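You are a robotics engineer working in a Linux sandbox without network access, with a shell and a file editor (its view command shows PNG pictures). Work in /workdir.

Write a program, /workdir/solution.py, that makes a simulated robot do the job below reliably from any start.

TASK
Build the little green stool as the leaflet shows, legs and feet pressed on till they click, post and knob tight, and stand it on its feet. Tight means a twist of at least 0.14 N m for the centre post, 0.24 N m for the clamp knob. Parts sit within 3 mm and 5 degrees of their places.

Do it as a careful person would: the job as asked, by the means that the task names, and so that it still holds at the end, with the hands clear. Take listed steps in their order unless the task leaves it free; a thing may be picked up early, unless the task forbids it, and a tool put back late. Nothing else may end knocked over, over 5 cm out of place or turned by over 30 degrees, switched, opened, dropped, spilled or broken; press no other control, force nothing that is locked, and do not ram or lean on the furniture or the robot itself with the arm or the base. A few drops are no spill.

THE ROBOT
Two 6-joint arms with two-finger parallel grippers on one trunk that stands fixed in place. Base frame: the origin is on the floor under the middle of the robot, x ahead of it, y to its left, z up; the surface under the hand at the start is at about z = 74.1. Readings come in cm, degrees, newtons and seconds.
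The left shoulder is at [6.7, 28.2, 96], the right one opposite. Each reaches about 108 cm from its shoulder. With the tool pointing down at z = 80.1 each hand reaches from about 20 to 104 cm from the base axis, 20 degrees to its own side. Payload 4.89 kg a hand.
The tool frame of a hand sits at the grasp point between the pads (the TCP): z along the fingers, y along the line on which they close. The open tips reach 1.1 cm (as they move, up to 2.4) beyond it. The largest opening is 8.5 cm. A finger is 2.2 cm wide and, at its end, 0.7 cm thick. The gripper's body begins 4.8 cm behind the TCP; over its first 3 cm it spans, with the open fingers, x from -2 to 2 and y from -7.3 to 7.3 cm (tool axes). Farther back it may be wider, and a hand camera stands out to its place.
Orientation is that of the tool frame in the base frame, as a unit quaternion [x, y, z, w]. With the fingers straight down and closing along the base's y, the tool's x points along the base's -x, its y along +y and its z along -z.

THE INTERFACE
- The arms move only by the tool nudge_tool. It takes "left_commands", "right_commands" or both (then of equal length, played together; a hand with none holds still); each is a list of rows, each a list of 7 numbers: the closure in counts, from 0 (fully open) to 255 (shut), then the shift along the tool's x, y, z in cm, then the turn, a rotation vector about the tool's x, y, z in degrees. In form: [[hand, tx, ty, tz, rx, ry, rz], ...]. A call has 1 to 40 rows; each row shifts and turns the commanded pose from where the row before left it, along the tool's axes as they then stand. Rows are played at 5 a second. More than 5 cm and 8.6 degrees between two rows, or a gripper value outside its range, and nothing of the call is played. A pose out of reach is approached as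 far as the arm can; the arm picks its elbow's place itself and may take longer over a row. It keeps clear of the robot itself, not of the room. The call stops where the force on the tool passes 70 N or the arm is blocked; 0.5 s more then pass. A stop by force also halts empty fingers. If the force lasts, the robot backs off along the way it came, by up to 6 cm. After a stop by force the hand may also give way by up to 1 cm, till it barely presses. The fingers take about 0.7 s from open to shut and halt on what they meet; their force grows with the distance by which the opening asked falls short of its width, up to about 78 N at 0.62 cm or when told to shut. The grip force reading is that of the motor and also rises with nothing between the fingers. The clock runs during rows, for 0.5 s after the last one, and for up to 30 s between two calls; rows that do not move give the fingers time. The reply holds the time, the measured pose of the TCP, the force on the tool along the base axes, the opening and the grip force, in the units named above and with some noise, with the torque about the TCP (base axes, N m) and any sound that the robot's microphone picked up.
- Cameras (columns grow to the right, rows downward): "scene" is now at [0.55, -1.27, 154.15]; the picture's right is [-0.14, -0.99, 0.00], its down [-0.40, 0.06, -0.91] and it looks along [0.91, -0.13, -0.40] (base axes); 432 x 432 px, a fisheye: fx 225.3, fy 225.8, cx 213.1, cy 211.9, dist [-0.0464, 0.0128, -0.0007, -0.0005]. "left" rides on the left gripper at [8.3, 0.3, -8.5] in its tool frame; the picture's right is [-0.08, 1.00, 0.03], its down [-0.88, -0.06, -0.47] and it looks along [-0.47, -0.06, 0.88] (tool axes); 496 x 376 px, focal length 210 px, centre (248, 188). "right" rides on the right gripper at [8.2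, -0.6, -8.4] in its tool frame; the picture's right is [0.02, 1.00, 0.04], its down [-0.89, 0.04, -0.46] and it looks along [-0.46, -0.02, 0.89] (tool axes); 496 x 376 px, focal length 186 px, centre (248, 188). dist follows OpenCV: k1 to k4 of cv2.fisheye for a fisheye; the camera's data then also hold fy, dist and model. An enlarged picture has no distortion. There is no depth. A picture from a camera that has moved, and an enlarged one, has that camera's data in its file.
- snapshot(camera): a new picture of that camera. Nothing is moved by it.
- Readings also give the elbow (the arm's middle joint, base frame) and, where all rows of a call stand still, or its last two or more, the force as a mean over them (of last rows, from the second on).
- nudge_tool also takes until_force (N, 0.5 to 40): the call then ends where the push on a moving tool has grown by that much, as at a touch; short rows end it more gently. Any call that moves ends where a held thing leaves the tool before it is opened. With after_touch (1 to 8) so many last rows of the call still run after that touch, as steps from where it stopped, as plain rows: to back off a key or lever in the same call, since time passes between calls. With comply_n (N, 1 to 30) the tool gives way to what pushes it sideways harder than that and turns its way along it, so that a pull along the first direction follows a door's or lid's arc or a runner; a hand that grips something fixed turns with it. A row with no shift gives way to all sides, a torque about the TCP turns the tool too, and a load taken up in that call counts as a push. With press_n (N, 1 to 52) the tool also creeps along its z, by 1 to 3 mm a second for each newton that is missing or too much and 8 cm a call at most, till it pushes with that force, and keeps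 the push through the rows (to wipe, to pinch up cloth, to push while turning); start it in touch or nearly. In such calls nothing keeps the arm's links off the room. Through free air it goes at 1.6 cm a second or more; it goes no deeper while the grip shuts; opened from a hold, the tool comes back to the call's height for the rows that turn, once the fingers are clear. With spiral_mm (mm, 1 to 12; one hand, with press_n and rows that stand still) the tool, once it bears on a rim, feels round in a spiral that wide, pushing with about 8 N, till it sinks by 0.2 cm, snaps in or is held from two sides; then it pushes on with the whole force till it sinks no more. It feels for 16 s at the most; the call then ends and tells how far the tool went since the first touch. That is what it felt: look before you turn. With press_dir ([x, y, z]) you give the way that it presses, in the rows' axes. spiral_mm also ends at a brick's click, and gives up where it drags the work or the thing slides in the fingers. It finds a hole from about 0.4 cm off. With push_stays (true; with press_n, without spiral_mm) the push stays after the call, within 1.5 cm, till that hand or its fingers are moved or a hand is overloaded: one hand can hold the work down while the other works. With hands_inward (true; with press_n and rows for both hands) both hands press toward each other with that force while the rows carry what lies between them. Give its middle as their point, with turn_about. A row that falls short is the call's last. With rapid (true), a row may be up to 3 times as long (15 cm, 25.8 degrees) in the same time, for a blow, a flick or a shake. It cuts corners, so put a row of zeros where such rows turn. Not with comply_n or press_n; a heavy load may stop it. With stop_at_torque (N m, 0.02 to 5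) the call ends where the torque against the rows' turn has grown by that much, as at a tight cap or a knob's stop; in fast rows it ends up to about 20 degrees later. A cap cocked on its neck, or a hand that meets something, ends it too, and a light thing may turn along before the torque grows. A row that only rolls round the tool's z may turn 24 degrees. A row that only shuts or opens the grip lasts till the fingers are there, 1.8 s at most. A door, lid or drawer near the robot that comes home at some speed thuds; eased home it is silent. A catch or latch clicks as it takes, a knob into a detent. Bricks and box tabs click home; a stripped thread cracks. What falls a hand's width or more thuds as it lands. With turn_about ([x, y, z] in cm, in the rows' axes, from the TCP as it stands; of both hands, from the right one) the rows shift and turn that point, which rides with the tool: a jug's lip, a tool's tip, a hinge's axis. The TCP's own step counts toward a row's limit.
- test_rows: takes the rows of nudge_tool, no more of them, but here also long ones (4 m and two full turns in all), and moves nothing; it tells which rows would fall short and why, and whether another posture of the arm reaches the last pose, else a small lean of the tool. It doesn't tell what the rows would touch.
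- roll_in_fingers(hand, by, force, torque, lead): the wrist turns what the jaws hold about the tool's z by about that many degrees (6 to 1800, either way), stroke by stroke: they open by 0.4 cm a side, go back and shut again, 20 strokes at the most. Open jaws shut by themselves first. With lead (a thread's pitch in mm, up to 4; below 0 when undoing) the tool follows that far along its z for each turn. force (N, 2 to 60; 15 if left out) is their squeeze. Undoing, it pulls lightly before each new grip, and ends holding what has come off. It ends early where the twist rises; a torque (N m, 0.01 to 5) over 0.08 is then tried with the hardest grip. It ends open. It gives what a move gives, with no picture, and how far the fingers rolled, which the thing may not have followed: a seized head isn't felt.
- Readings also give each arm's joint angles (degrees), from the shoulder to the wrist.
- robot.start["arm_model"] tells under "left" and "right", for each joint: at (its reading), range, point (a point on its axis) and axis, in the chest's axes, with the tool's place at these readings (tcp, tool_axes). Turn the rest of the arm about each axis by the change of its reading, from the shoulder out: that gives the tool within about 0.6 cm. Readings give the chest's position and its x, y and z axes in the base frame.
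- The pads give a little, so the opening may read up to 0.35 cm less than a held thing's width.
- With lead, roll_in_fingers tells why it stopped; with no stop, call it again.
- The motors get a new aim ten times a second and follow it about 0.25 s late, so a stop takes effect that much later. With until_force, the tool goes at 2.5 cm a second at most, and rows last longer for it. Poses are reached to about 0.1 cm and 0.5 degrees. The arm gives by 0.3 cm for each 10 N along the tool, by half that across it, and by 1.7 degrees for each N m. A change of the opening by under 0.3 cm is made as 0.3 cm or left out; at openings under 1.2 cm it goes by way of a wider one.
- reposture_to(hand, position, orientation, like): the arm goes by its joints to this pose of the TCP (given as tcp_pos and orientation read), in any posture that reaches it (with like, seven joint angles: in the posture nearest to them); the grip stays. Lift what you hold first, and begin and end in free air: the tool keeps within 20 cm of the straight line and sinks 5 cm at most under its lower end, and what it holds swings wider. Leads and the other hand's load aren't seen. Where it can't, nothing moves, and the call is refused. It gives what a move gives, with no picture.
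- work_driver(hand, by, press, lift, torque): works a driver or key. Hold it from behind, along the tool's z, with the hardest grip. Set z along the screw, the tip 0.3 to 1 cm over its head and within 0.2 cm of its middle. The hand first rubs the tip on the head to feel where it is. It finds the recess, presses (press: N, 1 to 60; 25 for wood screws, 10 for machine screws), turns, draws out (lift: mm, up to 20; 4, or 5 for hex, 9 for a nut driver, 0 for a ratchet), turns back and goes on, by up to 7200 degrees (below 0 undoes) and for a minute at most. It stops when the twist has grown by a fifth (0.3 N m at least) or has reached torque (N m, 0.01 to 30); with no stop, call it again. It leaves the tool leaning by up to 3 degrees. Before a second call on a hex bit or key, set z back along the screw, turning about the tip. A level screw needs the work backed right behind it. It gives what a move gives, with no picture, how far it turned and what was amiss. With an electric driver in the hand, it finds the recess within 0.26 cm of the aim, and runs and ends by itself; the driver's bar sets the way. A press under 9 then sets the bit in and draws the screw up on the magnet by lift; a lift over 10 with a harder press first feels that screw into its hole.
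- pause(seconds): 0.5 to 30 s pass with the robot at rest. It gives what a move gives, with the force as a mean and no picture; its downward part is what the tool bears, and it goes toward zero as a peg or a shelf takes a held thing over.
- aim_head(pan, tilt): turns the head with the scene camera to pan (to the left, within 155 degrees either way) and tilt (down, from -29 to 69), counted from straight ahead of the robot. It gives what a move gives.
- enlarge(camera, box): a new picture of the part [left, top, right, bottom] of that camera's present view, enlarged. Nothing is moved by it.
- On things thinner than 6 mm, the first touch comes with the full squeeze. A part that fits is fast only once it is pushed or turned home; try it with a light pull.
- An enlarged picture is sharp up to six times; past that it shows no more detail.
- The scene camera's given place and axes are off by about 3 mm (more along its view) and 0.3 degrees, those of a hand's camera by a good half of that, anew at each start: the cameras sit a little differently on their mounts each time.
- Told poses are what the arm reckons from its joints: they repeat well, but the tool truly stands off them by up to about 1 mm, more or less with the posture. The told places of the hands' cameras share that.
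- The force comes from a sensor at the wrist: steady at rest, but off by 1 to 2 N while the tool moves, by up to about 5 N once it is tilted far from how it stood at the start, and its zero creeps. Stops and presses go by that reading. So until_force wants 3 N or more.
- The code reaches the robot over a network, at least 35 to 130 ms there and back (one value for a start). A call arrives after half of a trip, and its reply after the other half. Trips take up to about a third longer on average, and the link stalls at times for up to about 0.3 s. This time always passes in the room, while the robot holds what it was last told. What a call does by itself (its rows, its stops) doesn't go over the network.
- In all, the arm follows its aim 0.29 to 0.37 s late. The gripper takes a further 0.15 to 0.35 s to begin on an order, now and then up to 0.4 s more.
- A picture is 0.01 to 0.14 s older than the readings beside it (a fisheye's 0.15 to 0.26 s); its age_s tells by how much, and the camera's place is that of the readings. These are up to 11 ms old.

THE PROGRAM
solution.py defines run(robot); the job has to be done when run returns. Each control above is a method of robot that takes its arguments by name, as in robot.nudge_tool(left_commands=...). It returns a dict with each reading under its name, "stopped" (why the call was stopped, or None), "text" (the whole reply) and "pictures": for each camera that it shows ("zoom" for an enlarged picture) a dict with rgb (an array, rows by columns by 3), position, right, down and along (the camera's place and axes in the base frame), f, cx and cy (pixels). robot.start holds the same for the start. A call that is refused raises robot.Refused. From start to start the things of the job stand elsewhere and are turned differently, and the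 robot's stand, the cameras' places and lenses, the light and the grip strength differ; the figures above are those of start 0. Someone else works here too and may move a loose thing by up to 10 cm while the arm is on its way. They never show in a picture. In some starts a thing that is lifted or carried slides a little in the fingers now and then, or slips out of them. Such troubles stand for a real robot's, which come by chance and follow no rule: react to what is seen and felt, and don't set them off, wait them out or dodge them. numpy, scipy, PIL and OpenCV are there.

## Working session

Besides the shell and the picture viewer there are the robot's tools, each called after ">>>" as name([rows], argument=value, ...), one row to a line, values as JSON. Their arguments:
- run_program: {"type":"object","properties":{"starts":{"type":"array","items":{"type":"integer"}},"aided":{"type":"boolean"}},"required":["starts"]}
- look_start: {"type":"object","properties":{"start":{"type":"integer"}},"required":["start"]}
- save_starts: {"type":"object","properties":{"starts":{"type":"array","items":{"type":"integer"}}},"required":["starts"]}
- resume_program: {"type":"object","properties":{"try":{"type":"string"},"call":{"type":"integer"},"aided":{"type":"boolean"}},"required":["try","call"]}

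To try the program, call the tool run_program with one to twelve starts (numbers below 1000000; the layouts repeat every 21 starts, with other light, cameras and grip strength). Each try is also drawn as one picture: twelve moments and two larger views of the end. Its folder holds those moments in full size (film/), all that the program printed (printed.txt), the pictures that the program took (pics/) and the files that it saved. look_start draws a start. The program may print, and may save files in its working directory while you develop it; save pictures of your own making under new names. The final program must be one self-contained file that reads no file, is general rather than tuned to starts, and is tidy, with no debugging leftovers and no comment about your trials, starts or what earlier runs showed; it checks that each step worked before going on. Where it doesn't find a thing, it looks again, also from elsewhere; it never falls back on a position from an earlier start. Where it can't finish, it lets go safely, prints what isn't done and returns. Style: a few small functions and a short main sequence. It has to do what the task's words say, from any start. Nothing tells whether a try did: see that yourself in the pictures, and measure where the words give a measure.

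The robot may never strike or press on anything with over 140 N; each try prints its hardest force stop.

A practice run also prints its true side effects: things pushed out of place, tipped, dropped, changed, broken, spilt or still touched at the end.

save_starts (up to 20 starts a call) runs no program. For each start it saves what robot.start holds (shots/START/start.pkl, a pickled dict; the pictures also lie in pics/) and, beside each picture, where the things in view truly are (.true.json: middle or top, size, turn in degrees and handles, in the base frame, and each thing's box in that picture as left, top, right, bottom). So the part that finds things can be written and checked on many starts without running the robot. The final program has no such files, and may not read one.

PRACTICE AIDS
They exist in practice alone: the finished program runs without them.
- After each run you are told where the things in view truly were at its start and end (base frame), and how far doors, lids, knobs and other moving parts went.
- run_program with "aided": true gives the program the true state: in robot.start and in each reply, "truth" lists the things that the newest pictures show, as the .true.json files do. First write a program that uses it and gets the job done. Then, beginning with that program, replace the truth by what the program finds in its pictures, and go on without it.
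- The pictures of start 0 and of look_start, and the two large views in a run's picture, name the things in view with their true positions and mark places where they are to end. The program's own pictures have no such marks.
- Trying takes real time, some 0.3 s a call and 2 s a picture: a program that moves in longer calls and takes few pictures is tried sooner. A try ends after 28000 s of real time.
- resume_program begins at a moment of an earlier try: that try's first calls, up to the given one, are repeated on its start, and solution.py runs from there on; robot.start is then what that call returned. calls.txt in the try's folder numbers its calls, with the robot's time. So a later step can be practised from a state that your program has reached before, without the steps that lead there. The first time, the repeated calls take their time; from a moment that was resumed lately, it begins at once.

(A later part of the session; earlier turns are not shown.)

```bash
cd /workdir && cat src/30_shapes.py src/40_vision.py
```

```text
# ---------------------------------------------------------------- shapes

def lathe(*profile, at=((0, 0),)):
    """The corners of a convex body: a profile of (radius, height), turned about upright axes."""
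    a = np.radians(np.arange(0, 360, 15))
    return np.array([(x + r * c, y + r * s, z) for x, y in at for r, z in profile
                     for c, s in zip(np.cos(a), np.sin(a))])


def box(xs, ys, zs):
    return np.array(list(itertools.product(xs, ys, zs)), float)


BALL = lathe((0.4, -0.95), (0.95, -0.4), (0.95, 0.4), (0.4, 0.95))
CORNERS = np.array([(1, 1), (-1, 1), (-1, -1), (1, -1)])
SOCKETS = CORNERS * (8.5, 6.0)
# Weights for log red, green and blue; with them a part stands out from wood and card by about 1.
GREEN, ORANGE, WHITE, BLACK, DARK = np.array(
    [(-2, 2, 0), (2.2, -2, -0.2), (-1.6, 0.1, 1.9), (-0.8, -0.7, 0.8), (-0.5, -0.5, -0.3)], 'f4')
TINT = dict(seat=GREEN, post=WHITE, leg=GREEN, brace=WHITE, knob=ORANGE, foot=BLACK, leaflet=WHITE, block=DARK)
SHAPE = dict(
    seat=[lathe((2.38, 1.0), (2.4, 2.2), at=CORNERS * (9.12, 6.62))]
    + [lathe((2.0, 1), (2.0, 3.55), at=[s]) for s in SOCKETS],
    post=[lathe((1.27, 0), (1.27, 6.9))],
    leg=[lathe((1.22, 0.05), (1.5, 0.3), (1.5, 8.1)), lathe((1.15, 8.1), (1.15, 13.92), (0.87, 14.25))],
    brace=[lathe((2.04, 0.6), (2.04, 0.95), at=[s]) for s in SOCKETS] + [lathe((1.7, 0.6), (1.7, 0.95))]
    + [lathe((0.9, 0.6), (0.9, 0.95), at=[s, -s]) for s in SOCKETS[:2]],
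    knob=[lathe((1.67, -0.1), (1.67, 1.38), (1.36, 1.7))],
    foot=[lathe((1.68, 0), (1.68, 1.8), (1.34, 2.18))],
    leaflet=[np.array([(0, -21, 0), (0, 21, 0), (15, 21, 25.9), (15, -21, 25.9)])],
    table=[np.array([(0, -62.5, 0), (0, 62.5, 0), (82, 62.5, 0), (82, -62.5, 0)])],
    tray=[np.insert(CORNERS * (13.8, 12.9), 2, 0.6, axis=1)],
    block=[lathe((1.55, 3.1), at=[c]) for c in CORNERS * (4.1, 4.8)])
SEAT_TOP = lathe((1.9, 0), (2.4, 0.6), (2.4, 1.2), at=CORNERS * (9.12, 6.62))
# What a hand has to keep clear of, where that is more than the outline that is seen.
SOLID = dict(
    SHAPE,
    seat=[lathe((1.9, 0), (2.4, 0.6), at=CORNERS * (9.12, 6.62)), lathe((1.4, 0.6), (1.4, 1.9), (0.4, 3.1))]
    + SHAPE['seat'][1:] + [box(np.multiply(xs, sign), np.multiply(ys, sign), (0.6, 2.2)) for sign in (1, -1)
                           for xs, ys in (((-10, 10), (8.6, 9)), ((11.1, 11.5), (-7.5, 7.5)))],
    brace=[np.vstack([body - 0.6 * Z, body + 0.2 * Z]) for body in SHAPE['brace']],
    post=SHAPE['post'] + [lathe((0.4, 7), (0.4, 8.9))],
    leaflet=[np.vstack([SHAPE['leaflet'][0], box((-0.5, 18), (-21, 21), (0,))])],
    table=[box((-25, 90), (-90, 90), (-9, 0))],
    tray=[box((-13.8, 13.8), (-12.9, 12.9), (0, 0.8))] + [box((-3, 12.5), (y - 1, y + 1), (0, 1.4)) for y in (-9, 9)],
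    block=[box((-7.2, 7.2), (-8.1, 8.1), (0, 3.1)), box((-17.7, 9.1), (-10.6, 10.6), (0, 0.75)),
           lathe((0.5, 0), (0.5, 2.1), at=[(-13.2, 4.8)])],
    snag=[0.05 * BALL])
LENGTH = dict(dict.fromkeys(SOLID, 0), seat=3.65, post=7.0, leg=14.4, brace=1.15, knob=1.8, foot=2.2, block=3.1)
# The leaflet's steps: where on the seat the lower ends of the parts belong.
STEPS = dict(post=[(0, 0, 1.9)], leg=[(x, y, 0.45) for x, y in SOCKETS], brace=[(0, 0, 8.6)],
             knob=[(0, 0, 9.8)], foot=[(x, y, 13.4) for x, y in SOCKETS])


def tip_reach(width):
    return np.interp(width, [0, 3.5, 5.5, 7, OPEN], [2.36, 2.26, 1.96, 1.6, 1.05])


def fingers(width):
    """Convex bodies, in the tool's frame, that cover what a hand's camera sees of its gripper."""
    y, z = width / 2, tip_reach(width)
    tip = box((-1.2, 1.2), (y - 0.05, y + 0.85), (z + 0.05,))
    root = box((-1.4, 1.4), (y - 0.05, y + 1.7), (z - 3.7,))
    joint = box((-1.9, 1.9), (y + 0.1, y + 3.4), (z - 3.7, z - 5.2))
    knuckle = box((-2.1, 2.1), (0.4, 5 + width / 3.5), (-7.2,))
    one = [np.vstack([tip, root]), np.vstack([joint, knuckle])]
    return one + [body * (1, -1, 1) for body in one] + [box((-2, 3.4), (-4, 4), (-7.5, -5.6))]


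def hand_balls(T, width):
    """Balls that fill the gripper and its camera, the large ones with room to spare: rows of x, y, z, radius."""
    y, z = width / 2, tip_reach(width)
    finger = [(x, y + 0.35, z - back, 0.35) for x in (-0.75, 0, 0.75) for back in (0.35, 1.1, 1.9)]
    finger += [(x, y + out, z - back, radius) for x in (-0.7, 0.7)
               for out, back, radius in ((0.6, 2.9, 0.7), (1.1, 4.4, 1.2), (2.2, 5.3, 1.2), (2.0, 7.4, 1.7))]
    finger += [(0, 1.5, -7, 2.2), (0, 4.8, -9, 2.4)]
    body = [(0, 0, -11.5, 4.5), (0, 0, -16, 5), (0, 0, -20, 5), (8.6, 0, -9.3, 3), (5, 0, -12, 3), (-4, 0, -11, 3.2)]
    balls = np.vstack([finger, np.multiply(finger, (1, -1, 1, 1)), body])
    return np.c_[placed(T, balls[:, :3]), balls[:, 3]]


# ---------------------------------------------------------------- seeing

def nudged(T, change, about=(0, 0, 0)):
    """The pose, shifted and turned by six numbers in its own axes."""
    R = Rotation.from_rotvec(change[3:6], degrees=True).as_matrix()
    return T @ pose(change[:3] + about - R @ about, R)


def camera_pose(picture):
    return pose(picture['position'], np.stack([picture[k] for k in ('right', 'down', 'along')], axis=1))


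class Camera:
    """A camera, and how far it truly sits from its told place."""

    def __init__(self, rig, name, arm=None):
        self.rig, self.name, self.arm, self.error = rig, name, arm, np.zeros(6)
        self.doubt = np.array([0.3, 0.3, 0.5, 0.3, 0.3, 0.3]) * (0.55 if arm else 1)
        self.lens = rig.call('snapshot', camera=name)['pictures'][name]
        self.mount = inverse(self.carrier()) @ camera_pose(self.lens)

    def carrier(self):
        return self.arm.pose if self.arm else np.eye(4)

    def look(self, hidden=(), point=None, radius=None):
        """A new view, with the arms and these parts hidden: all that the camera sees, or enlarged round a point."""
        if point is None:
            picture = self.rig.call('snapshot', camera=self.name)['pictures'][self.name]
        else:
            picture = self.rig.call('enlarge', camera=self.name, box=self.window(point, radius))['pictures']['zoom']
        view, bodies = View(picture, self), [body for part in hidden for body in part.bodies()]
        for arm in self.rig.arms:
            hand = [placed(arm.pose, body) for body in fingers(arm.reading('opening'))]
            if arm is self.arm:
                view.hide(hand)
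            else:
                bodies += hand + [ball[:3] + ball[3] * BALL for ball in arm.balls(arm.pose, OPEN) if ball[3] > 2]
        view.hide([body for body in bodies if placed(inverse(view.told), body)[:, 2].min() > 2])
        return view

    def window(self, point, radius):
        lens, size = self.lens, np.array(self.lens['rgb'].shape[1::-1])
        ray = placed(inverse(self.carrier() @ self.mount), point)
        depth = max(ray[2], 1)
        if lens.get('model') == 'fisheye':
            depth = np.linalg.norm(ray) * np.sinc(angle(ray, Z) / 180)
        half = size / 2 * np.clip(2 * radius * lens['f'] / depth / size.min(), 0.2, 1)
        middle = np.clip(lens['f'] * ray[:2] / depth + (lens['cx'], lens['cy']), half, size - half)
        return [int(round(v)) for v in (*(middle - half), *(middle + half))]


class View:
    """A picture, with a mask of what in it is not hidden."""

    def __init__(self, picture, camera):
        self.camera, self.told = camera, camera_pose(picture)
        self.focal, self.centre = picture['f'], np.array([picture['cx'], picture['cy']]) - 0.5
        self.rgb = cv2.GaussianBlur(np.asarray(picture['rgb'], 'f4'), (0, 0), 0.8)
        self.clear = np.ones(self.rgb.shape[:2], 'f4')

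    def project(self, points, error=None):
        T = nudged(self.told, self.camera.error if error is None else error)
        rays = (points - T[:3, 3]) @ T[:3, :3]
        return self.centre + self.focal * rays[..., :2] / np.maximum(rays[..., 2:], 0.5)

    def sample(self, image, pixels):
        return cv2.remap(image, pixels.astype('f4'), None, cv2.INTER_LINEAR)

    def cover(self, bodies):
        mask = np.zeros(self.clear.shape, 'f4')
        for body in bodies:
            cv2.fillConvexPoly(mask, cv2.convexHull(np.int32(8 * self.project(body))), 1, shift=3)
        return mask

    def hide(self, bodies):
        self.clear = self.clear * (1 - cv2.dilate(self.cover(bodies), np.ones((5, 5))))

    def outline(self, bodies, clear):
        """Points on the bodies' common outline that the view shows, and its normals there."""
        points, normals = [], []
        for body in bodies:
            pixels = self.project(body)
            ring = cv2.convexHull(pixels.astype('f4'), returnPoints=False)[:, 0]
            ring = np.append(ring, ring[0])
            sides = np.diff(pixels[ring], axis=0)
            along = np.append(0, np.cumsum(np.linalg.norm(sides, axis=1)))
            at = np.linspace(0, along[-1], int(np.clip(along[-1] / 4, 12, 240)), endpoint=False)
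            points.append(np.stack([np.interp(at, along, c) for c in body[ring].T], axis=1))
            normals.append(unit(sides[np.searchsorted(along, at, 'right') - 1])[:, ::-1] * (1, -1))
        points, normals = np.vstack(points), np.vstack(normals)
        near = self.project(points)[:, None] + normals[:, None] * np.array([[3], [-3]])
        shown = (self.sample(self.cover(bodies), near)[:, 0] < 0.1) & (self.sample(clear, near).min(1) > 0.9)
        return points[shown], normals[shown]

    def edges(self, part, reach):
        """Seeks the outline within reach: its points and normals, the edges found, and their weights."""
        tint, clear = TINT[part.kind], self.clear * (1 - self.cover(part.trim()))
        points, normals = self.outline(part.bodies(), clear)
        if not len(points):
            return points, normals, normals, np.zeros(0)
        pixels, each = self.project(points), np.arange(len(points))
        span = int(np.clip(reach * self.focal / np.linalg.norm(points.mean(0) - self.told[:3, 3]), 3, 60))
        steps = np.arange(-span - 3, span + 4)
        line = pixels[:, None] + normals[:, None] * steps[:, None]
        rgb, clear = self.sample(self.rgb, line), self.sample(clear, line) > 0.99
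        shade = np.log(rgb + 8) @ tint
        drop = (shade[:, :-6] + shade[:, 1:-5] - shade[:, 5:-1] - shade[:, 6:]) / 2 * clear[:, :-6] * clear[:, 6:]
        lengths = np.linalg.norm(rgb[:, 2:] - rgb[:, :-2], axis=2)[:, 2:-2]
        best = (lengths ** 0.3 * np.clip(drop, 0, 1.5) * np.exp(-0.5 * (steps[3:-3] / span) ** 2)).argmax(1)
        near = rgb[each[:, None], best[:, None] + np.arange(7)]
        level = (near * (tint / (near[:, -1:] + 8))).sum(2)
        falls = np.maximum(-np.diff(level, axis=1), 1e-6) ** 2
        offset = steps[best + 3] + falls @ np.arange(-2.5, 3) / falls.sum(1)
        return points, normals, pixels + normals * offset[:, None], np.clip(4 * drop[each, best] - 0.8, 0, 1)


class Part:
    """A thing and where it is. The seat also lists the kinds and places of what is fitted to it."""

    def __init__(self, kind, T, scale, fitted=()):
        self.kind, self.pose, self.scale, self.fitted, self.quality = kind, T, scale, fitted, 0.0

    @property
    def axis(self):
        return self.pose[:3, 2]

    @property
    def upright(self):
        return abs(self.axis[2]) > 0.75

    @property
    def middle(self):
        return self.point(Z * LENGTH[self.kind] / 2)

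    @property
    def centre(self):
        """The middle of the thing together with what is fitted to it."""
        return self.point(Z * max([LENGTH[self.kind]] + [at[2] + LENGTH[kind] for kind, at in self.fitted]) / 2)

    def point(self, local):
        return placed(self.pose, self.scale * np.asarray(local))

    def place(self, at):
        return pose(self.point(at), self.pose[:3, :3])

    def vacant(self, kind):
        return [at for at in STEPS[kind] if (kind, at) not in self.fitted]

    def fittings(self):
        return [Part(kind, self.place(at), self.scale) for kind, at in self.fitted]

    def bodies(self):
        """The bodies that show in its colour."""
        legs = [part for part in self.fittings() if part.kind == 'leg']
        top = [self.point(SEAT_TOP)] if legs and self.axis[2] < 0.5 else []
        return [part.point(body) for part in [self] + legs for body in SHAPE[part.kind]] + top

    def trim(self):
        """The bodies of other colours that are fitted to it."""
        return [body for part in self.fittings() if part.kind != 'leg' for body in part.solids()]

    def solids(self):
        return [part.point(body) for part in [self] + self.fittings() for body in SOLID[part.kind]]

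    def at(self, T):
        return Part(self.kind, T, self.scale, self.fitted)

    def carried(self, T):
        return self.at(T @ self.pose)

    def reversed(self):
        return self.at(self.pose @ pose(Z * LENGTH[self.kind] * self.scale, turn(X, 180)))

    def changed(self, change):
        about = Z * LENGTH[self.kind] / 2 * self.scale
        return Part(self.kind, nudged(self.pose, change, about), self.scale + change[6], self.fitted)


def fit(part, views, doubt, reach=1.0, calibrate=False):
    """The part, moved till its outline lies on the views' edges.

    doubt tells how far off its shifts and turns may be, in its own axes. With calibrate,
    the part's size and the cameras' errors are found too.
    """
    cameras = list({view.camera: None for view in views}) if calibrate else []
    doubt = np.concatenate([doubt, [0.03 * calibrate]] + [camera.doubt for camera in cameras])
    state = np.concatenate([np.zeros(7)] + [camera.error / camera.doubt for camera in cameras])
    free = np.eye(len(state))[doubt > 0]

    def misses(state):
        change = state * doubt
        guess, errors = part.changed(change), dict(zip(cameras, change[7:].reshape(-1, 6)))
        return np.concatenate([
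            ((view.project(guess.point(local), errors.get(view.camera)) - found) * normals).sum(1) / blur
            for view, local, normals, found, blur in matches])

    for span in np.geomspace(reach, 0.2, 6):
        guess, matches, weights = part.changed(state * doubt), [], []
        for view in views:
            points, normals, found, weight = view.edges(guess, span)
            blur = 0.6 + 0.04 * view.focal / np.linalg.norm(guess.middle - view.told[:3, 3])
            matches.append((view, placed(inverse(guess.pose), points) / guess.scale, normals, found, blur))
            weights.extend(weight)
        for _ in range(2):
            miss = misses(state)
            trust = 0.3 * np.array(weights) / (1 + (miss * 0.15 / span) ** 2) ** 2
            J = np.stack([misses(state + 1e-3 * step) - miss for step in free]) / 1e-3
            state = state - np.linalg.solve(J * trust @ J.T + np.eye(len(J)), J * trust @ miss + free @ state) @ free
        for camera, error in zip(cameras, (state * doubt)[7:].reshape(-1, 6)):
            camera.error = error
    result = part.changed(state * doubt)
    result.quality = np.sum(weights * np.exp(-(misses(state) / 1.5) ** 2)) / max(len(weights), 30)
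    return result
```

```bash
cd /workdir && cat src/50_survey.py src/60_planning.py
```

```text
# ---------------------------------------------------------------- finding things

CELL = 1 / 3
GRID = np.stack(np.meshgrid(np.arange(48, 124, CELL), np.arange(-84, 72, CELL)), axis=-1)
LYING = turn(Y, 90)
# The ways in which each kind may rest: its axes, the height of its middle over the table,
# the heights at which its colour shows, and the turns about the vertical to be tried.
RESTING = dict(
    seat=[(np.eye(3), 1.83, [1.8], range(0, 180, 6))],
    block=[(np.eye(3), 1.55, [3.1], range(-40, 41, 5))],
    brace=[(np.eye(3), h, [h + 0.3], range(0, 180, 4)) for h in (1.0, 2.2)],
    leg=[(LYING, 1.9, [1.9], range(0, 180, 9))] + [(np.eye(3), h, [h - 3, h, h + 3, h + 5.5], [0]) for h in (7.6, 10.3)],
    post=[(LYING, 1.7, [1.7], range(0, 180, 15)), (np.eye(3), 4.0, [2, 4, 6], [0])],
    knob=[(np.eye(3), 1.4, [1.7], [0]), (LYING, 2.1, [2.1], range(0, 180, 30))],
    foot=[(np.eye(3), 1.6, [1.9], [0]), (LYING, 2.1, [2.1], range(0, 180, 30))])
TURNED_OVER = [(turn(X, 95.5), 9.0, [4, 9, 14], range(0, 360, 7)), (turn(Y, 95.5), 11.5, [4, 11, 18], range(0, 360, 7)),
               (turn(X, 180), 13.7, [14.5], range(0, 180, 6))]
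ON_TABLE = (1.5, 1.5, 0.02, 0, 0, 5)


def ramp(value, low, high):
    return np.clip((value - low) / (high - low), 0, 1)


def likeness(colour, tint):
    """From 0 to 1, how well log colours, taken against the table's, match a part's."""
    red, green, blue = np.moveaxis(colour, -1, 0)
    if tint is WHITE:
        return np.minimum(ramp(blue - red, 0.1, 0.28), ramp(green, -0.25, 0.1))
    if tint is BLACK:
        return np.minimum(ramp(blue - red, 0.15, 0.33), ramp(-green, 0.1, 0.45))
    return ramp(colour @ tint, *((0.1, 0.6) if tint is DARK else (0.4, 0.7)))


def footprint(bodies, corner=GRID[0, 0], shape=GRID.shape[:2]):
    mask = np.zeros(shape, 'f4')
    for body in bodies:
        cv2.fillConvexPoly(mask, cv2.convexHull(np.int32((body[:, :2] - corner) / CELL * 8)), 1, shift=3)
    return mask


def template(part):
    """Counts a colour for the part inside its footprint, and against it in a band round that."""
    half = int(np.abs(np.vstack(part.bodies())[:, :2]).max() / CELL) + 6
    inside = footprint(part.bodies(), -half * CELL, (2 * half + 1,) * 2)
    band = np.abs(ndimage.distance_transform_edt(1 - inside) - 3) < 1.6
    return (inside / inside.sum() - 0.7 * band / band.sum()).astype('f4')


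def seat_doubt(seat):
    """How far off the seat may be as it rests on the table, in its own axes."""
    up = np.abs(np.round(seat.pose[2, :3]))
    return np.append(1.5 - 1.48 * up, 8 * up + 0.5 * (1 - up[2]))


def settled(seat, table):
    """The seat or stool, brought to rest on the table on the face that is nearest to being down."""
    up = np.round(seat.pose[2, :3] / np.abs(seat.pose[2, :3]).max() * 0.51)
    up = seat.pose[:3, :3] @ (up - 0.096 * Z * (up[2] == 0))
    level = seat.carried(pose(seat.centre, turn(np.cross(up, Z), angle(up, Z))) @ pose(-seat.centre))
    return level.carried(pose((table - np.vstack(level.solids())[:, 2].min()) * Z))


def stud_shows(post, views):
    """How strongly the views show a grey, ridged stud at the post's upper end."""
    line, total = post.point(np.outer(np.linspace(7.2, 8.7, 20), Z)), 0.0
    for view in views:
        aside = 0.7 * unit(np.cross(post.axis, post.middle - view.told[:3, 3]))
        pixels = view.project(np.array([line - aside, line, line + aside]))
        colour = np.log(view.sample(view.rgb, pixels) + 8)
        sign = colour @ (-1, 0, 1) + 2 * np.abs(np.gradient(colour[..., 1], axis=1))
        shown = view.sample(view.clear * (1 - view.cover(post.bodies())), pixels).min(0)
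        total += shown @ np.clip((sign[1] - sign[::2]).min(0), 0, 0.4)
    return total


def refined(part, views, reach=1.2):
    """A loose part fitted to the views, whichever way round or up suits them."""
    if part.kind in ('seat', 'leaflet', 'block'):
        return fit(part, views, seat_doubt(part), reach)
    doubt = dict(brace=(5, 5, 5), foot=(15, 15, 0), knob=(15, 15, 0)).get(part.kind, (8, 8, 0))
    ways = [part, part.reversed()] if part.kind == 'leg' else [part]
    if part.kind in ('foot', 'knob') and not part.upright:
        ways += [part.reversed(), part.at(pose(part.middle - (LENGTH[part.kind] / 2 + 0.3) * Z))]
    if part.kind == 'leg' and part.upright:  # Its lower end may be sunk in a hole.
        views = [copy.copy(view) for view in views]
        for view in views:
            view.hide([part.middle + lathe((2, -7.5), (2, -4.2))])
    best = max((fit(way, views, (1, 1, 1, *doubt), reach) for way in ways),
               key=lambda way: way.quality + 0.1 * way.upright)
    if part.kind == 'post' and stud_shows(best.reversed(), views) > stud_shows(best, views):
        best.pose = best.reversed().pose
    return best


def gap(a, b):
    """The least distance between two parts' axes."""
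    a, b = (p.point(np.outer(np.linspace(0.1, 0.9, 12), Z) * LENGTH[p.kind]) for p in (a, b))
    return np.linalg.norm(a[:, None] - b, axis=2).min()


class Survey:
    """Views of the table from several places, and the search in them."""

    def __init__(self, views, table, scale):
        self.views, self.table, self.scale, self.colours = views, table, scale, []
        for view in views:
            colour = np.log(view.rgb + 8)
            level, seen = (image[90:-75, 45:-75] for image in self.level(view, colour, 0))
            self.colours.append(colour - np.median(level[seen] if seen.any() else colour[0], axis=0))

    def level(self, view, image, height):
        """A view's image as a map of a plane above the table, and where the view sees that plane."""
        pixels = view.project(np.dstack([GRID, np.full(GRID.shape[:2], self.table + height)]))
        return view.sample(image, pixels), view.sample(view.clear, pixels) > 0.99

    def agreed(self, images, heights):
        """A map of the least that the views' images show at these heights."""
        levels = [self.level(view, image, h) for view, image in zip(self.views, images) for h in heights]
        return np.min([np.where(seen, image, 2) for image, seen in levels], axis=0) % 2

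    def guesses(self, kind, known=(), more=()):
        """Rough poses at which all views show the kind's colour in its shape, the best first."""
        images, found, scale = [likeness(colour, TINT[kind]) for colour in self.colours], [], self.scale
        tops = {part.kind: footprint(part.bodies() if part.kind == 'table' else part.solids()[:1]) for part in known}
        low = cv2.erode(tops.get('table', np.ones(GRID.shape[:2])), np.ones((45, 5))) * (GRID[..., 0] < 113)
        high = cv2.dilate(tops.get('block', 0) + tops.get('seat', 0 * low), np.ones((9, 9)))
        for (axes, middle, heights, yaws), (rise, allowed) in itertools.product([*RESTING[kind], *more],
                                                                                ((0, low), (2, high))):
            if not allowed.any() or rise and middle > 7:
                continue
            shown = self.agreed(images, np.add(heights, rise))
            parts = [Part(kind, pose(axes=turn(Z, yaw) @ axes) @ pose(-Z * LENGTH[kind] / 2 * scale), scale)
                     for yaw in yaws]
            scores = np.array([cv2.filter2D(shown, -1, template(p), borderType=cv2.BORDER_CONSTANT) for p in parts])
            best = cv2.GaussianBlur(scores.max(0), (0, 0), 0.7)
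            for i, j in np.argwhere((best * allowed > 0.22) & (best == ndimage.maximum_filter(best, 7))):
                part = parts[scores[:, i, j].argmax()]
                found.append((best[i, j], part.at(moved(part.pose, [*GRID[i, j], self.table + middle + rise]))))
        return sorted(found, key=lambda guess: -guess[0])

    def sweep(self, kind, near, xs, ys, yaws, rate):
        """A flat, four-sided thing: the pose at which the steps in colour across its edges rate best."""
        corners = SHAPE[kind][0]
        sides = np.roll(corners, -1, axis=0) - corners
        edge = corners + sides * np.linspace(0.04, 0.96, 20)[:, None, None]
        inward = unit(np.roll(sides, -1, axis=0))
        pairs = np.concatenate([edge + 0.8 * inward, edge - 1.0 * inward]).reshape(-1, 3)
        places, rated = box(near[0] + np.array(xs), near[1] + np.array(ys), [self.table]), []
        for yaw in yaws:
            score = 0
            for view, colour in zip(self.views, self.colours):
                pixels = view.project(places[:, None] + pairs @ turn(Z, yaw).T)
                inner, outer = np.split(view.sample(np.dstack([colour, view.clear]), pixels), 2, axis=1)
                score += rate((inner - outer)[..., :3] * (inner[..., 3:] + outer[..., 3:] > 1.98))
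            rated.append((score.max(), yaw, score.argmax()))
        _, yaw, index = max(rated)
        return Part(kind, pose(places[index], turn(Z, yaw)), 1.0)

    def surroundings(self, centre):
        """The leaflet, the table and the two cardboard inserts: the flat tray and the block with holes."""
        def lighter(steps):
            return np.clip(steps @ (-0.6, 0, 1.4), -0.1, 0.3).mean(1)

        def warmer(steps):
            return np.clip(steps @ (1.6, 0, -1.2), -0.2, 0.4).mean(1)

        def different(steps):
            steps = np.clip(steps @ np.array([(1, -1, 0), (0, 0.25, 0), (0, -0.7, 0.7)]).T, -0.05, 0.05)
            return np.linalg.norm(steps.mean(1), axis=1) + 0.5 * np.linalg.norm(steps, axis=2).mean(1)

        leaflet = self.sweep('leaflet', centre, range(10, 30), range(-15, 16), range(-21, 22, 3), lighter)
        leaflet = refined(leaflet, self.views, 2.0)
        table = self.sweep('table', leaflet.point(-44 * X), range(-7, 8), range(-12, 13), range(-16, 17), warmer)
        self.hide([leaflet])
        block = self.find('block', 1, [table])
        side = -1 if block and block[0].middle[1] < centre[1] else 1
        tray = self.sweep('tray', table.point([20, -32 * side, 0]), range(-10, 12), range(-10, 11), range(-30, 31, 4),
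                          different)
        return [leaflet, table, tray] + block

    def hide(self, parts):
        for view in self.views:
            view.hide([body for part in parts for body in part.bodies()])

    @contextlib.contextmanager
    def without(self, parts):
        """Hides these parts for a while."""
        shown = [view.clear for view in self.views]
        self.hide(parts)
        yield
        for view, clear in zip(self.views, shown):
            view.clear = clear

    def find_seat(self, last):
        """The seat with all that is fitted to it: where it was last, or else anywhere."""
        seat = refined(last, self.views, 1.5)
        if seat.quality < 0.5:
            whole = not any(map(last.vacant, STEPS))
            ways = [last.at(pose(guess.middle, turn(Z, yaw)) @ moved(guess.pose, -guess.middle))
                    for _, guess in self.guesses('seat', more=TURNED_OVER * whole)[:8] for yaw in (0, 180)]
            ways = [refined(way, self.views, 2.0) for way in ways if whole or way.pose[:3, 0] @ last.pose[:3, 0] > 0]
            seat = max([seat] + ways, key=lambda way: way.quality)
        if seat.quality < 0.3:
            raise Failed('the seat is not to be seen')
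        return seat

    def find(self, kind, count, known, places=()):
        """Up to count things of this kind, on the table or at these places. They are hidden from the further search."""
        if not count:
            return []
        guesses = self.guesses(kind, known)[:4 * count + 5] + [(0.22, Part(kind, T, self.scale)) for T in places]
        fitted, found = [(score, refined(part, self.views)) for score, part in guesses], []
        for score, part in sorted(fitted, key=lambda pair: -pair[0] * pair[1].quality):
            if len(found) < count and all(gap(part, other) > 1.9 for other in found):
                part = refined(part, self.views, 0.6) if found else part
                if score * part.quality > 0.1:
                    found.append(part)
                    self.hide([part] * (kind != 'block'))
        return found

    def find_loose(self, seat, fixed, held):
        """The parts that are neither fitted nor held. The seat is hidden only from the search for green ones."""
        found, due = [], next(filter(seat.vacant, STEPS), None)
        self.hide(seat.fittings() + fixed[:1])
        for kind in ('brace', 'leg', 'post', 'knob', 'foot'):
            with self.without(found + [seat] * (kind == 'leg')):
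                found += self.find(kind, len(seat.vacant(kind)) - held.count(kind), fixed + [seat],
                                   [seat.place(at) for at in seat.vacant(kind) if kind == due])
        return found

# ---------------------------------------------------------------- planning

TIPS = 2.26
# For a grip from above: the heights of the fingertips and of the grip's middle on the part.
GRIP = dict(seat=(2.45, 3.2), brace=(0.2, 0.8), post=(4.4, 6.0), leg=(9.8, 12.0), knob=(0.4, 1.2), foot=(0.35, 1.3))
WIDTH = dict(seat=4.05, brace=3.9, post=2.55, leg=3.0, knob=3.35, foot=3.35)
SLACK = 1.8
SLANT = dict(seat=0, brace=25, post=10, leg=25, knob=10, foot=27)


def cheapest(options, surcharge, wanted):
    """Of options (cost, ...), the one whose cost and surcharge add up to the least."""
    best, least = None, np.inf
    for cost, *option in sorted(options, key=lambda option: option[0]):
        if cost >= least:
            break
        cost += surcharge(*option)
        if cost < least:
            best, least = option, cost
    if best is None:
        raise Failed(f'there is no way to {wanted}')
    return best


class Obstacles:
    """Things to keep clear of."""

    def __init__(self, parts):
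        self.hulls = [np.unique(ConvexHull(body).equations.round(5), axis=0).T
                      for part in parts for body in part.solids()]

    def cost(self, balls):
        margin = min(((balls[:, :3] @ hull[:3] + hull[3]).max(1) - balls[:, 3]).min() for hull in self.hulls)
        return 5 * max(1 - margin, 0) ** 2 if margin > -0.8 else np.inf

    def arm_cost(self, arm, poses, width):
        """What it costs an arm to pass through these poses: nothing where it has room."""
        if not all(arm.reaches(T, 0.3) for T in poses):
            return np.inf
        rolls = np.array([arm.posture(T)[0][3] for T in poses])
        if np.any(np.abs(np.diff(rolls)) > 120):
            return np.inf
        return np.abs(rolls).max() / 600 + self.cost(np.vstack([arm.balls(T, width) for T in poses]))


def straight_grasps(part):
    """Ways to take a part from straight above: cost, the grip's middle, how far the tips may go past it."""
    kind = part.kind
    if not part.upright:
        down = np.cross(part.axis, np.cross(part.axis, Z))
        shares = (0.3, 0.17, 0.4, 0.5, 0.7, 0.87) if kind in ('leg', 'post') else (0.6,)
        return [(3 * abs(share - 0.3) + 0.2 * (way > 0),
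                 pose(part.point(share * LENGTH[kind] * Z), frame(down, way * part.axis)), WIDTH[kind] / 2 - 0.25)
                for share in shares for way in (-1, 1)]
    part, (tips, middle) = part if part.axis[2] > 0 else part.reversed(), GRIP[kind]
    spots = [(0, (0, 0), yaw) for yaw in range(0, 360, 180 if kind == 'brace' else 20) if kind != 'seat']
    spots += [(1, at[:2], yaw) for at in part.vacant('leg') for yaw in heading(at) + np.arange(-45, 315, 45)
              if kind == 'seat' or kind == 'brace' and abs(turn(Z, yaw)[:, 1] @ at) < 1]
    found = [(cost, pose(part.point([*spot, middle]), part.pose[:3, :3] @ turn(Z, yaw) @ DOWN), middle - tips)
             for cost, spot, yaw in spots]
    stack = [fitting for fitting in part.fittings() if fitting.kind in ('post', 'brace', 'knob')]
    return found + (straight_grasps(stack[-1]) if stack and stack[-1].kind != 'brace' else [])


def grasps(part):
    """Ways to close on a part, straight, slanted, skewed or from one side: cost, the tool's pose, the opening."""
    found, straight, rod = [], straight_grasps(part), part.kind in ('leg', 'post') and not part.upright
    variants = [(0, 0), (0, 0.55), (0, -0.55)] + rod * [(0, 1.2), (0, -1.2), (22, 0), (-22, 0), (42, 0), (-42, 0)]
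    for pitch, lean, (skew, aside) in itertools.product((0, 9, -9, 20, -20, 32, -32, 44, -44),
                                                        (0, 8, -8, 16, -16) if rod else (0,), variants):
        R = turn(Z, skew) @ turn(Y, pitch) @ turn(X, lean)
        width = WIDTH[part.kind] + SLACK + abs(skew) / 14
        dip = np.abs(R[2, :2]) @ (1.1, width / 2 + 0.7)
        found += [(cost + abs(pitch) / 15 + abs(lean) / 8 + abs(skew) / 7 + 2.5 * aside ** 2,
                   middle @ pose(axes=R) @ pose([0, aside, (depth - dip) / R[2, 2] - TIPS]), width)
                  for cost, middle, depth in straight if depth - dip > (0.35 if rod else 0.15)]
    return found


def gripped(part, T):
    """The part in the tool's frame, once the pads have brought it to their middle."""
    held = part.carried(inverse(T))
    if part.kind in ('seat', 'brace'):
        return held
    along, axis = (1.5 * Z - held.pose[:3, 3]) @ held.axis, unit(held.axis * (1, 0, 1))
    return held.at(pose((held.pose[:3, 3] + along * held.axis) * (1, 0, 1) - along * axis, frame(axis, Y)))


def fitting_poses(held, place):
    """Poses of the tool that bring what it holds to a place on the seat."""
    return [place @ pose(axes=turn(Z, yaw)) @ inverse(held.pose)
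            for yaw in range(0, 360, 180 if held.kind == 'brace' else 15)]


def can_fit(arm, held, places):
    spare = 1 + 0.85 * angle(held.axis, -Z) * (held.kind in ('post', 'knob'))
    centred = held.kind != 'brace' or np.hypot(*held.middle[:2]) < 2
    return centred and angle(held.axis, -Z) < SLANT[held.kind] and any(
        arm.reaches(moved(T, 5 * Z), spare) for place in places for T in fitting_poses(held, place))


def second_grasps(held):
    """Poses, in this tool's frame, in which the other hand can take the part over.

    It takes a part held crosswise by its upper end, and a part held by its lower end crosswise.
    """
    slant, width, options = angle(held.axis, -Z), WIDTH[held.kind], []
    if 57 < slant < 125:
        tips, middle = GRIP[held.kind]
        options = [backed(pose(held.point(middle * Z), frame(-held.axis, Y) @ turn(Y, pitch)), end - middle + TIPS)
                   for pitch in (0, 18, -18) for end in np.linspace(tips, LENGTH[held.kind], 6)[:3]]
    elif slant > 150:
        options = [backed(pose(held.point(share * LENGTH[held.kind] * Z), frame(np.cross(held.axis, Y), held.axis)), 1.2)
                   for share in (0.5, 0.65)]
    own = hand_balls(np.eye(4), 2.0 if held.kind in ('leg', 'post') else width)

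    def room(other):
        return (np.linalg.norm(own[:, None, :3] - other[:, :3], axis=2) - own[:, 3:] - other[:, 3]).min()

    return [T for T in options if room(hand_balls(T, width + SLACK)) > 0.25]


def choose_grasp(arms, parts, things, places):
    """One of the parts, and an arm, a pose and an opening to take it with, so that it is soon ready to be fitted."""
    obstacles = {part: Obstacles([thing for thing in things if thing is not part] + part.fittings()) for part in parts}

    def surcharge(part, arm, T, width):
        cost = obstacles[part].arm_cost(arm, [moved(T, 0.9 * Z), backed(T, 4), backed(T, 7.5)], width)
        if cost == np.inf or not places:
            return cost
        closing = [hand_balls(moved(T, 0.9 * Z), opening) for opening in np.arange(WIDTH[part.kind], width, 0.5)]
        cost = max(cost, obstacles[part].cost(np.vstack(closing)))
        held = gripped(part, T)
        if can_fit(arm, held, places):
            return cost
        swung = held.carried(moved(T, Z)).point(np.outer((0, 0.5, 1), Z) * LENGTH[part.kind])
        cost += obstacles[part].cost(np.insert(swung, 3, 0.5, axis=1))
        seconds = second_grasps(held)
        if any(can_fit(arm.other, gripped(held, second), places) for second in seconds):
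            return cost + 0.7 + 3 / len(seconds)
        return cost + 6 + angle(held.axis, -Z) / 6 * (part.kind in ('foot', 'knob'))

    present = {arm: arm.pose for arm in arms}
    options = [(cost + np.hypot(*(T[:2, 3] - arm.base[:2])) / 50 + min(np.abs(T - present[arm])[:3, :3].max(), 0.3),
                part, arm, T, width) for part in parts for cost, T, width in grasps(part) for arm in arms]
    return cheapest(options, surcharge, f'take a {parts[0].kind}')


class Landing(Obstacles):
    """The bare part of the table, as a place to set things down on."""

    SPOTS = GRID[::3, ::3]

    def __init__(self, parts):
        super().__init__(parts)
        table = next(part for part in parts if part.kind == 'table')
        top = footprint(table.bodies())
        bare = top * (1 - footprint([body for part in parts if part is not table for body in part.solids()]))
        self.free, self.inland = (CELL * ndimage.distance_transform_edt(area)[::3, ::3] for area in (bare, top))
        self.height = table.middle[2]

    def distance(self, point):
        return np.linalg.norm(self.SPOTS - point[:2], axis=2)

    def put(self, part, spot):
        rise = self.height - np.vstack(part.solids())[:, 2].min()
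        return part.carried(pose([*(spot - part.centre[:2]), rise]))

    def places(self, part, toll):
        """Good spots for the part as it is turned, each with its cost; toll is a map of further costs."""
        shape = footprint(part.solids(), part.centre[:2] - 18, (109, 109))
        room = cv2.erode(self.free, np.uint8(shape[::3, ::3]))
        cost = toll + 6 * ramp(room, 6, 0) ** 2 + 0.1 * np.maximum(22 - self.inland, 0) + 1e3 * (room < 1.2)
        chosen = (cost == ndimage.minimum_filter(cost, 3)) | ~(np.indices(cost.shape) % 4).any(0)
        return [(cost[i, j], self.SPOTS[i, j]) for i, j in np.argwhere((cost < 1e3) & chosen)]


def choose_spot(arm, held, start, others):
    """The pose of the tool that sets its load down, as near to upright as can be, in good reach of both arms."""
    landing, options, (left, right) = Landing(others), [], arm.rig.arms
    up = held.axis * held.axis[2] - Z if 52 < angle(held.axis, -Z) < 142 else -held.axis * np.sign(held.axis[2])
    for yaw in range(0, 360, 10):
        axes = turn(Z, yaw) @ frame(up, X).T
        part = landing.put(held.carried(pose(axes=axes)), (0, 0))
        sockets = SOCKETS @ part.pose[:3, :2].T if held.kind == 'seat' else [0]
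        toll = sum(weight * np.maximum(landing.distance(shoulder) - 84, 0)
                   for weight, shoulder in [(0.25, left.base)] + [(0.4, right.base - socket) for socket in sockets])
        toll += landing.distance(held.carried(start).centre) / 50 + angle(axes[:, 0], start[:3, 0]) / 150
        options += [(cost, moved(part.pose @ inverse(held.pose), [*spot, 0]))
                    for cost, spot in landing.places(part, toll)]
    return cheapest(options, lambda T: landing.arm_cost(arm, [moved(T, Z), moved(T, 5 * Z)], WIDTH[held.kind] + SLACK),
                    f'set the {held.kind} down')[0]


def choose_meeting(giver, second, seat, others):
    """The giver's pose for a hand-over beside the seat, with both hands leaning inward alike."""
    landing, leaflet = Landing(others), Obstacles([part for part in others if part.kind == 'leaflet'])
    own = frame(Z + second[:3, 2], Z - second[:3, 2])
    middle = pose(axes=frame(-Z, -giver.side * Y) @ own.T) @ pose(-second[:3, 3] / 2)
    away = landing.distance(seat.middle)
    cost = (3 * ramp(away, 23, 12) + 3 * ramp(landing.inland, 22, 6) + 0.5 * ramp(landing.free, 5, 0)
            + (away + landing.distance(giver.pose[:3, 3]) + np.abs(landing.SPOTS[..., 1])) / 80)
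    options = [(cost[i, j], moved(middle, [*landing.SPOTS[i, j], landing.height])) for i, j in np.argwhere(cost < 5)]

    def surcharge(T):
        return sum(leaflet.arm_cost(arm, [moved(grasp, 9 * Z), backed(moved(grasp, 26 * Z), 9)], 5)
                   for arm, grasp in ((giver, T), (giver.other, giver.other.unwound(T @ second))))

    return cheapest(options[::5], surcharge, 'bring the hands together')[0]


def rolling(stool, side):
    """The stool in six stages as it rolls onto its feet, about the two that are not on this side."""
    pivot, axis = stool.point(15.45 * Z - side * (10.05, 7.55, 0)), np.cross(Z, stool.axis)
    return [stool.carried(pose(pivot, turn(axis, a)) @ pose(-pivot)) for a in np.linspace(0, angle(stool.axis, -Z), 6)]


def guiding(rolled, grip):
    """The tool's poses along a roll. From the fourth stage on the stool tips by itself, and the hand turns no more."""
    poses = [stage.pose @ grip for stage in rolled]
    return poses[:4] + [pose(T[:3, 3], poses[3][:3, :3]) for T in poses[4:]]


def stool_grips(stool, side):
    """Poses on the stool in which a hand takes it from this side: by a leg while it is upside down, else by the rim."""
    if stool.upright:
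        return [backed(pose(np.array([*socket, 5.9]) * stool.scale, frame(-side - 0.577 * Z, Z)), 1.1)
                for socket in SOCKETS if socket @ side[:2] > 0]
    return [pose((side * (11.4, 8.9, 0) + 1.1 * Z) * stool.scale, turn(Z, slant) @ frame(-side, way * np.cross(side, Z)))
            for slant in (0, 25, -25) for way in (1, -1)]


def choose_quarter_turn(arms, stool, others):
    """How to lay the stool on its side, or to get it from there onto its feet.

    Returns an arm, its grip, and the stages through which it carries the stool and then rolls it.
    """
    landing, options, up, shares = Landing(others), [], stool.pose[2, :3], np.linspace(0, 1, 13)
    sides, tilt = ((Y, -Y), 0.096) if stool.upright else ([np.round(up)], 0.47)

    def course(turning, rolled, shift, lift):
        return ([stage.carried(pose(share * shift + lift * Z)) for share, stage in zip(shares, turning)],
                [stage.carried(pose(shift)) for stage in rolled])

    def surcharge(arm, grip, *plan):
        carried, rolled = course(*plan)
        poses = [stage.pose @ grip for stage in [stool, *carried]] + guiding(rolled, grip)
        cost = landing.arm_cost(arm, [backed(poses[-1], 5), *poses[::-1], backed(poses[0], 5)], 5)
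        return cost if cost == np.inf else cost + landing.cost(
            np.insert(np.vstack([body[::5] for stage in carried for body in stage.solids()]), 3, 0.8, axis=1))

    for side, yaw in itertools.product(sides, range(-150, 151, 30)):
        axis, size = np.cross(side - tilt * Z, up), angle(side - tilt * Z, up)
        axes = [turn(Z, share * yaw) @ stool.pose[:3, :3] @ turn(axis, share * size) for share in shares]
        turning = [landing.put(stool.at(pose(axes=R)), stool.centre[:2]) for R in axes]
        rolled = turning[-1:] if stool.upright else rolling(turning[-1], side)
        holds = list(itertools.product(arms, stool_grips(stool, side), (2, 5)))
        remote = np.minimum(*(landing.distance(arm.base + 7 * rolled[-1].axis) for arm in arms))
        toll = landing.distance(stool.centre) / 15 + 3 * ramp(remote, 80, 95) * stool.upright
        options += [(cost + abs(yaw) / 100 + lift / 2 + angle(grip[:3, 2], -side) / 50, arm, grip, turning, rolled,
                     np.append(spot - rolled[-1].centre[:2], 0), lift)
                    for cost, spot in landing.places(rolled[-1], toll) if cost < 10 for arm, grip, lift in holds]
    arm, grip, *plan = cheapest(options, surcharge, 'turn the stool over')
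    return arm, grip, *course(*plan)
```

```bash
cd /workdir && cat src/70_bench.py
```

```text
# ---------------------------------------------------------------- the bench

VANTAGES = (82, 24, 108), (70, 34, 112), (88, 17, 112)
ROUGH = (2, 2, 1, 0, 0, 5)


class Bench:
    """What is known of the table and the things on it, and the looks that keep it up to date."""

    def __init__(self, rig):
        rig.call('aim_head', pan=0, tilt=42)
        self.rig, self.arms, self.vantages = rig, rig.arms, itertools.cycle(VANTAGES)
        self.scene, self.eyes = Camera(rig, 'scene'), {arm: Camera(rig, arm.name, arm) for arm in rig.arms}
        self.centre, self.table = np.array([82.0, -7.0, 75.0]), 74.1
        self.seat, self.fixed, self.loose, self.snags = Part('seat', pose(self.centre), 1.0), [], [], []
        self.calibrated, self.tight = False, set()

    @property
    def others(self):
        return self.fixed + self.loose

    @property
    def things(self):
        return self.others + [self.seat] * all(load.kind != 'seat' for load in self.loads)

    @property
    def loads(self):
        return [arm.held.carried(arm.pose) for arm in self.arms if arm.held]

    def headroom(self, arm, goal):
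        """The height at which a hand and its load pass over all that is on the way."""
        way, top, hang = arm.way(goal), self.table + (4 if self.fixed else 17), 0
        course = np.array([T[:2, 3] for T in way])
        for body in (body for part in self.things if part.kind != 'leaflet' for body in part.solids()):
            if np.linalg.norm(body[:, None, :2] - course, axis=2).min() < 22:
                top = max(top, body[:, 2].max())
        for T in way:
            lows = [hand_balls(T, arm.width) @ (0, 0, 1, -1)]
            lows += [body[:, 2] for body in arm.held.carried(T).solids()] if arm.held else []
            hang = max(hang, T[2, 3] - np.concatenate(lows).min())
        return top + hang + 2

    def travel(self, goals):
        goals = {arm: goal for arm, goal in goals.items() if np.abs(arm.pose - goal).max() > 0.2}
        if goals:
            self.rig.travel(goals, max(self.headroom(arm, goal) for arm, goal in goals.items()))

    def go(self, arm, goal):
        """Takes one hand to a pose, with the other out of its way."""
        if apart(arm.pose, goal) < 3 and np.abs(arm.pose - goal)[:3, :3].max() < 0.25:
            return arm.move(goal)
        self.travel({arm.other: arm.other.rest})
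        self.travel({arm: goal})

    def park(self):
        self.travel({arm: arm.rest for arm in self.arms})

    def overview(self, vantage):
        """Views of the whole table, from the head and from both hands."""
        (x, y, z), middle = vantage, self.centre[1]
        lookouts = {arm: arm.drawn_in(pose([x, middle + y * arm.side, z], frame(0.45 * arm.side * Y - Z, arm.side * Y)))
                    for arm in self.arms}
        self.travel({arm: lookouts[arm] if arm.held else arm.rest for arm in self.arms})
        views = [self.scene.look(self.loads, [80, middle + 27 * arm.side, self.table], 33) for arm in self.arms]
        for arm in self.arms:
            arm.width = arm.width if arm.held else OPEN
        self.travel(lookouts)
        return views + [eye.look(self.loads) for eye in self.eyes.values()]

    def circle(self, point, *window):
        """Views of a point from all round."""
        views = []
        for arm, yaws in zip(self.arms, ((70, -70), (-110, 0, 110))):
            for yaw in yaws:
                self.go(arm, arm.drawn_in(pose(point, turn(Z, yaw)) @ pose([-6, 0, 20 if yaw else 26], DOWN)))
                views.append(self.eyes[arm].look((), *window))
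        return views

    def feel_table(self):
        """The table's height, from a touch on one of the seat's sockets."""
        obstacles = Obstacles(self.others)
        poses = [pose(self.seat.point([*socket, 3.6]) + TIPS * Z, turn(Z, yaw) @ DOWN)
                 for socket in SOCKETS for yaw in range(0, 360, 30)]
        arm, T = cheapest([(np.linalg.norm(T[:3, 3] - arm.base) / 20, arm, T) for T in poses for arm in self.arms],
                          lambda arm, T: obstacles.arm_cost(arm, [T, backed(T, 3)], 3), 'touch the seat')
        arm.width = 3.0
        self.go(arm, backed(T, 2.5))
        if not arm.feel(backed(T, -1.2), 5, 0.2):
            raise Failed('the seat was not felt where it was seen')
        height = self.table + arm.pose[2, 3] - T[2, 3] - 0.1
        arm.move(backed(T, 4))
        return height

    def calibrate(self):
        """Finds the seat, and by it the parts' size, the table's height and the cameras' errors."""
        views = self.overview(next(self.vantages))
        guesses = Survey(views, self.table, 1.0).guesses('seat')
        if not guesses:
            raise Failed('the seat is not to be seen')
        seat = fit(guesses[0][1], views, ROUGH, 1.5, calibrate=True)
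        views += self.circle(seat.middle)
        seat = fit(seat, views, ROUGH, calibrate=True)
        if seat.quality < 0.5:
            raise Failed('the views of the seat do not agree')
        self.seat, self.centre, self.table = seat, self.centre if self.fixed else seat.middle, seat.pose[2, 3]
        self.survey(VANTAGES[0])
        self.table = seat.pose[2, 3] = self.feel_table()
        self.seat = fit(seat, views, ON_TABLE, 0.6, calibrate=True)
        self.survey(VANTAGES[0])
        self.calibrated = True

    def survey(self, vantage=None):
        """Finds everything on the table anew."""
        search = Survey(self.overview(vantage or next(self.vantages)), self.table, self.seat.scale)
        self.seat = search.find_seat(self.seat)
        if not self.calibrated:
            with search.without([self.seat]):
                self.fixed = search.surroundings(self.centre)
        self.loose = search.find_loose(self.seat, self.fixed, [load.kind for load in self.loads])

    def find(self, kind):
        """The loose parts of a kind; they are looked for from several places if none is known."""
        for _ in VANTAGES:
            parts = [part for part in self.things if part.kind == kind]
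            if parts:
                return parts
            self.survey()
        raise Failed(f'no {kind} is to be seen')

    def close_up(self, camera, part):
        """An enlarged view of a part, in which the other things of its colour are hidden."""
        radius = 2.3 + np.linalg.norm(np.vstack(part.bodies()) - part.centre, axis=1).max()
        others = self.others if part.kind == 'seat' else self.things + self.seat.fittings()
        alike = [other for other in others if other is not part and TINT.get(other.kind) is TINT[part.kind]]
        return camera.look(alike, part.centre, radius)

    def inspect(self, arm, part, grasp):
        """Two close looks at a part, on the way to taking it."""
        views, aside = [], backed(grasp, 14) @ pose(6 * Y * np.sign((arm.base - grasp[:3, 3]) @ grasp[:3, 1]))
        aside = arm.drawn_in(moved(aside, max(self.headroom(arm, aside) - aside[2, 3], 0) * Z))
        for T in (aside, backed(grasp, 7.5)):
            self.go(arm, T)
            views.append(self.close_up(self.eyes[arm], part))
        seen = refined(part, views, 1.3)
        if fit(seen, views[1:], np.full(6, 0.02), 0.2).quality < 0.3:
            raise Failed(f'the {part.kind} is no longer where it was seen')
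        self.seat, *self.loose = (seen if known is part else known for known in [self.seat] + self.loose)
        return seen

    def review_load(self, arm, helpers=()):
        """Looks at how the load lies in the fingers."""
        load = arm.held.carried(arm.pose)
        views = [self.close_up(camera, load) for camera in (self.eyes[arm], self.scene, *helpers)]
        tilt = 0.3 if load.kind in ('foot', 'knob') else 1
        doubt = np.array((0.2, 0.2, 0.2, 2, 2, 2) if load.kind == 'brace' else (0.02, 0.12, 0.15, tilt, 0.1, 0))
        near, far = fit(load, views, doubt, 0.8), fit(load, views, 7 * doubt, 2.2)
        seen = far if far.quality > near.quality + 0.06 else near
        if seen.quality > 0.32:
            arm.held = seen.carried(inverse(arm.pose))

    def seat_views(self, arm):
        return [self.eyes[arm].look(self.loads), self.scene.look(self.loads, self.seat.centre, 18)]

    def review_seat(self, arm):
        """Looks at where the seat is now, past a hand and its load."""
        seat = refined(self.seat, self.seat_views(arm), 1.5)
        if seat.quality < 0.3:
            raise Failed('the seat is no longer where it was seen')
        self.seat = seat
```

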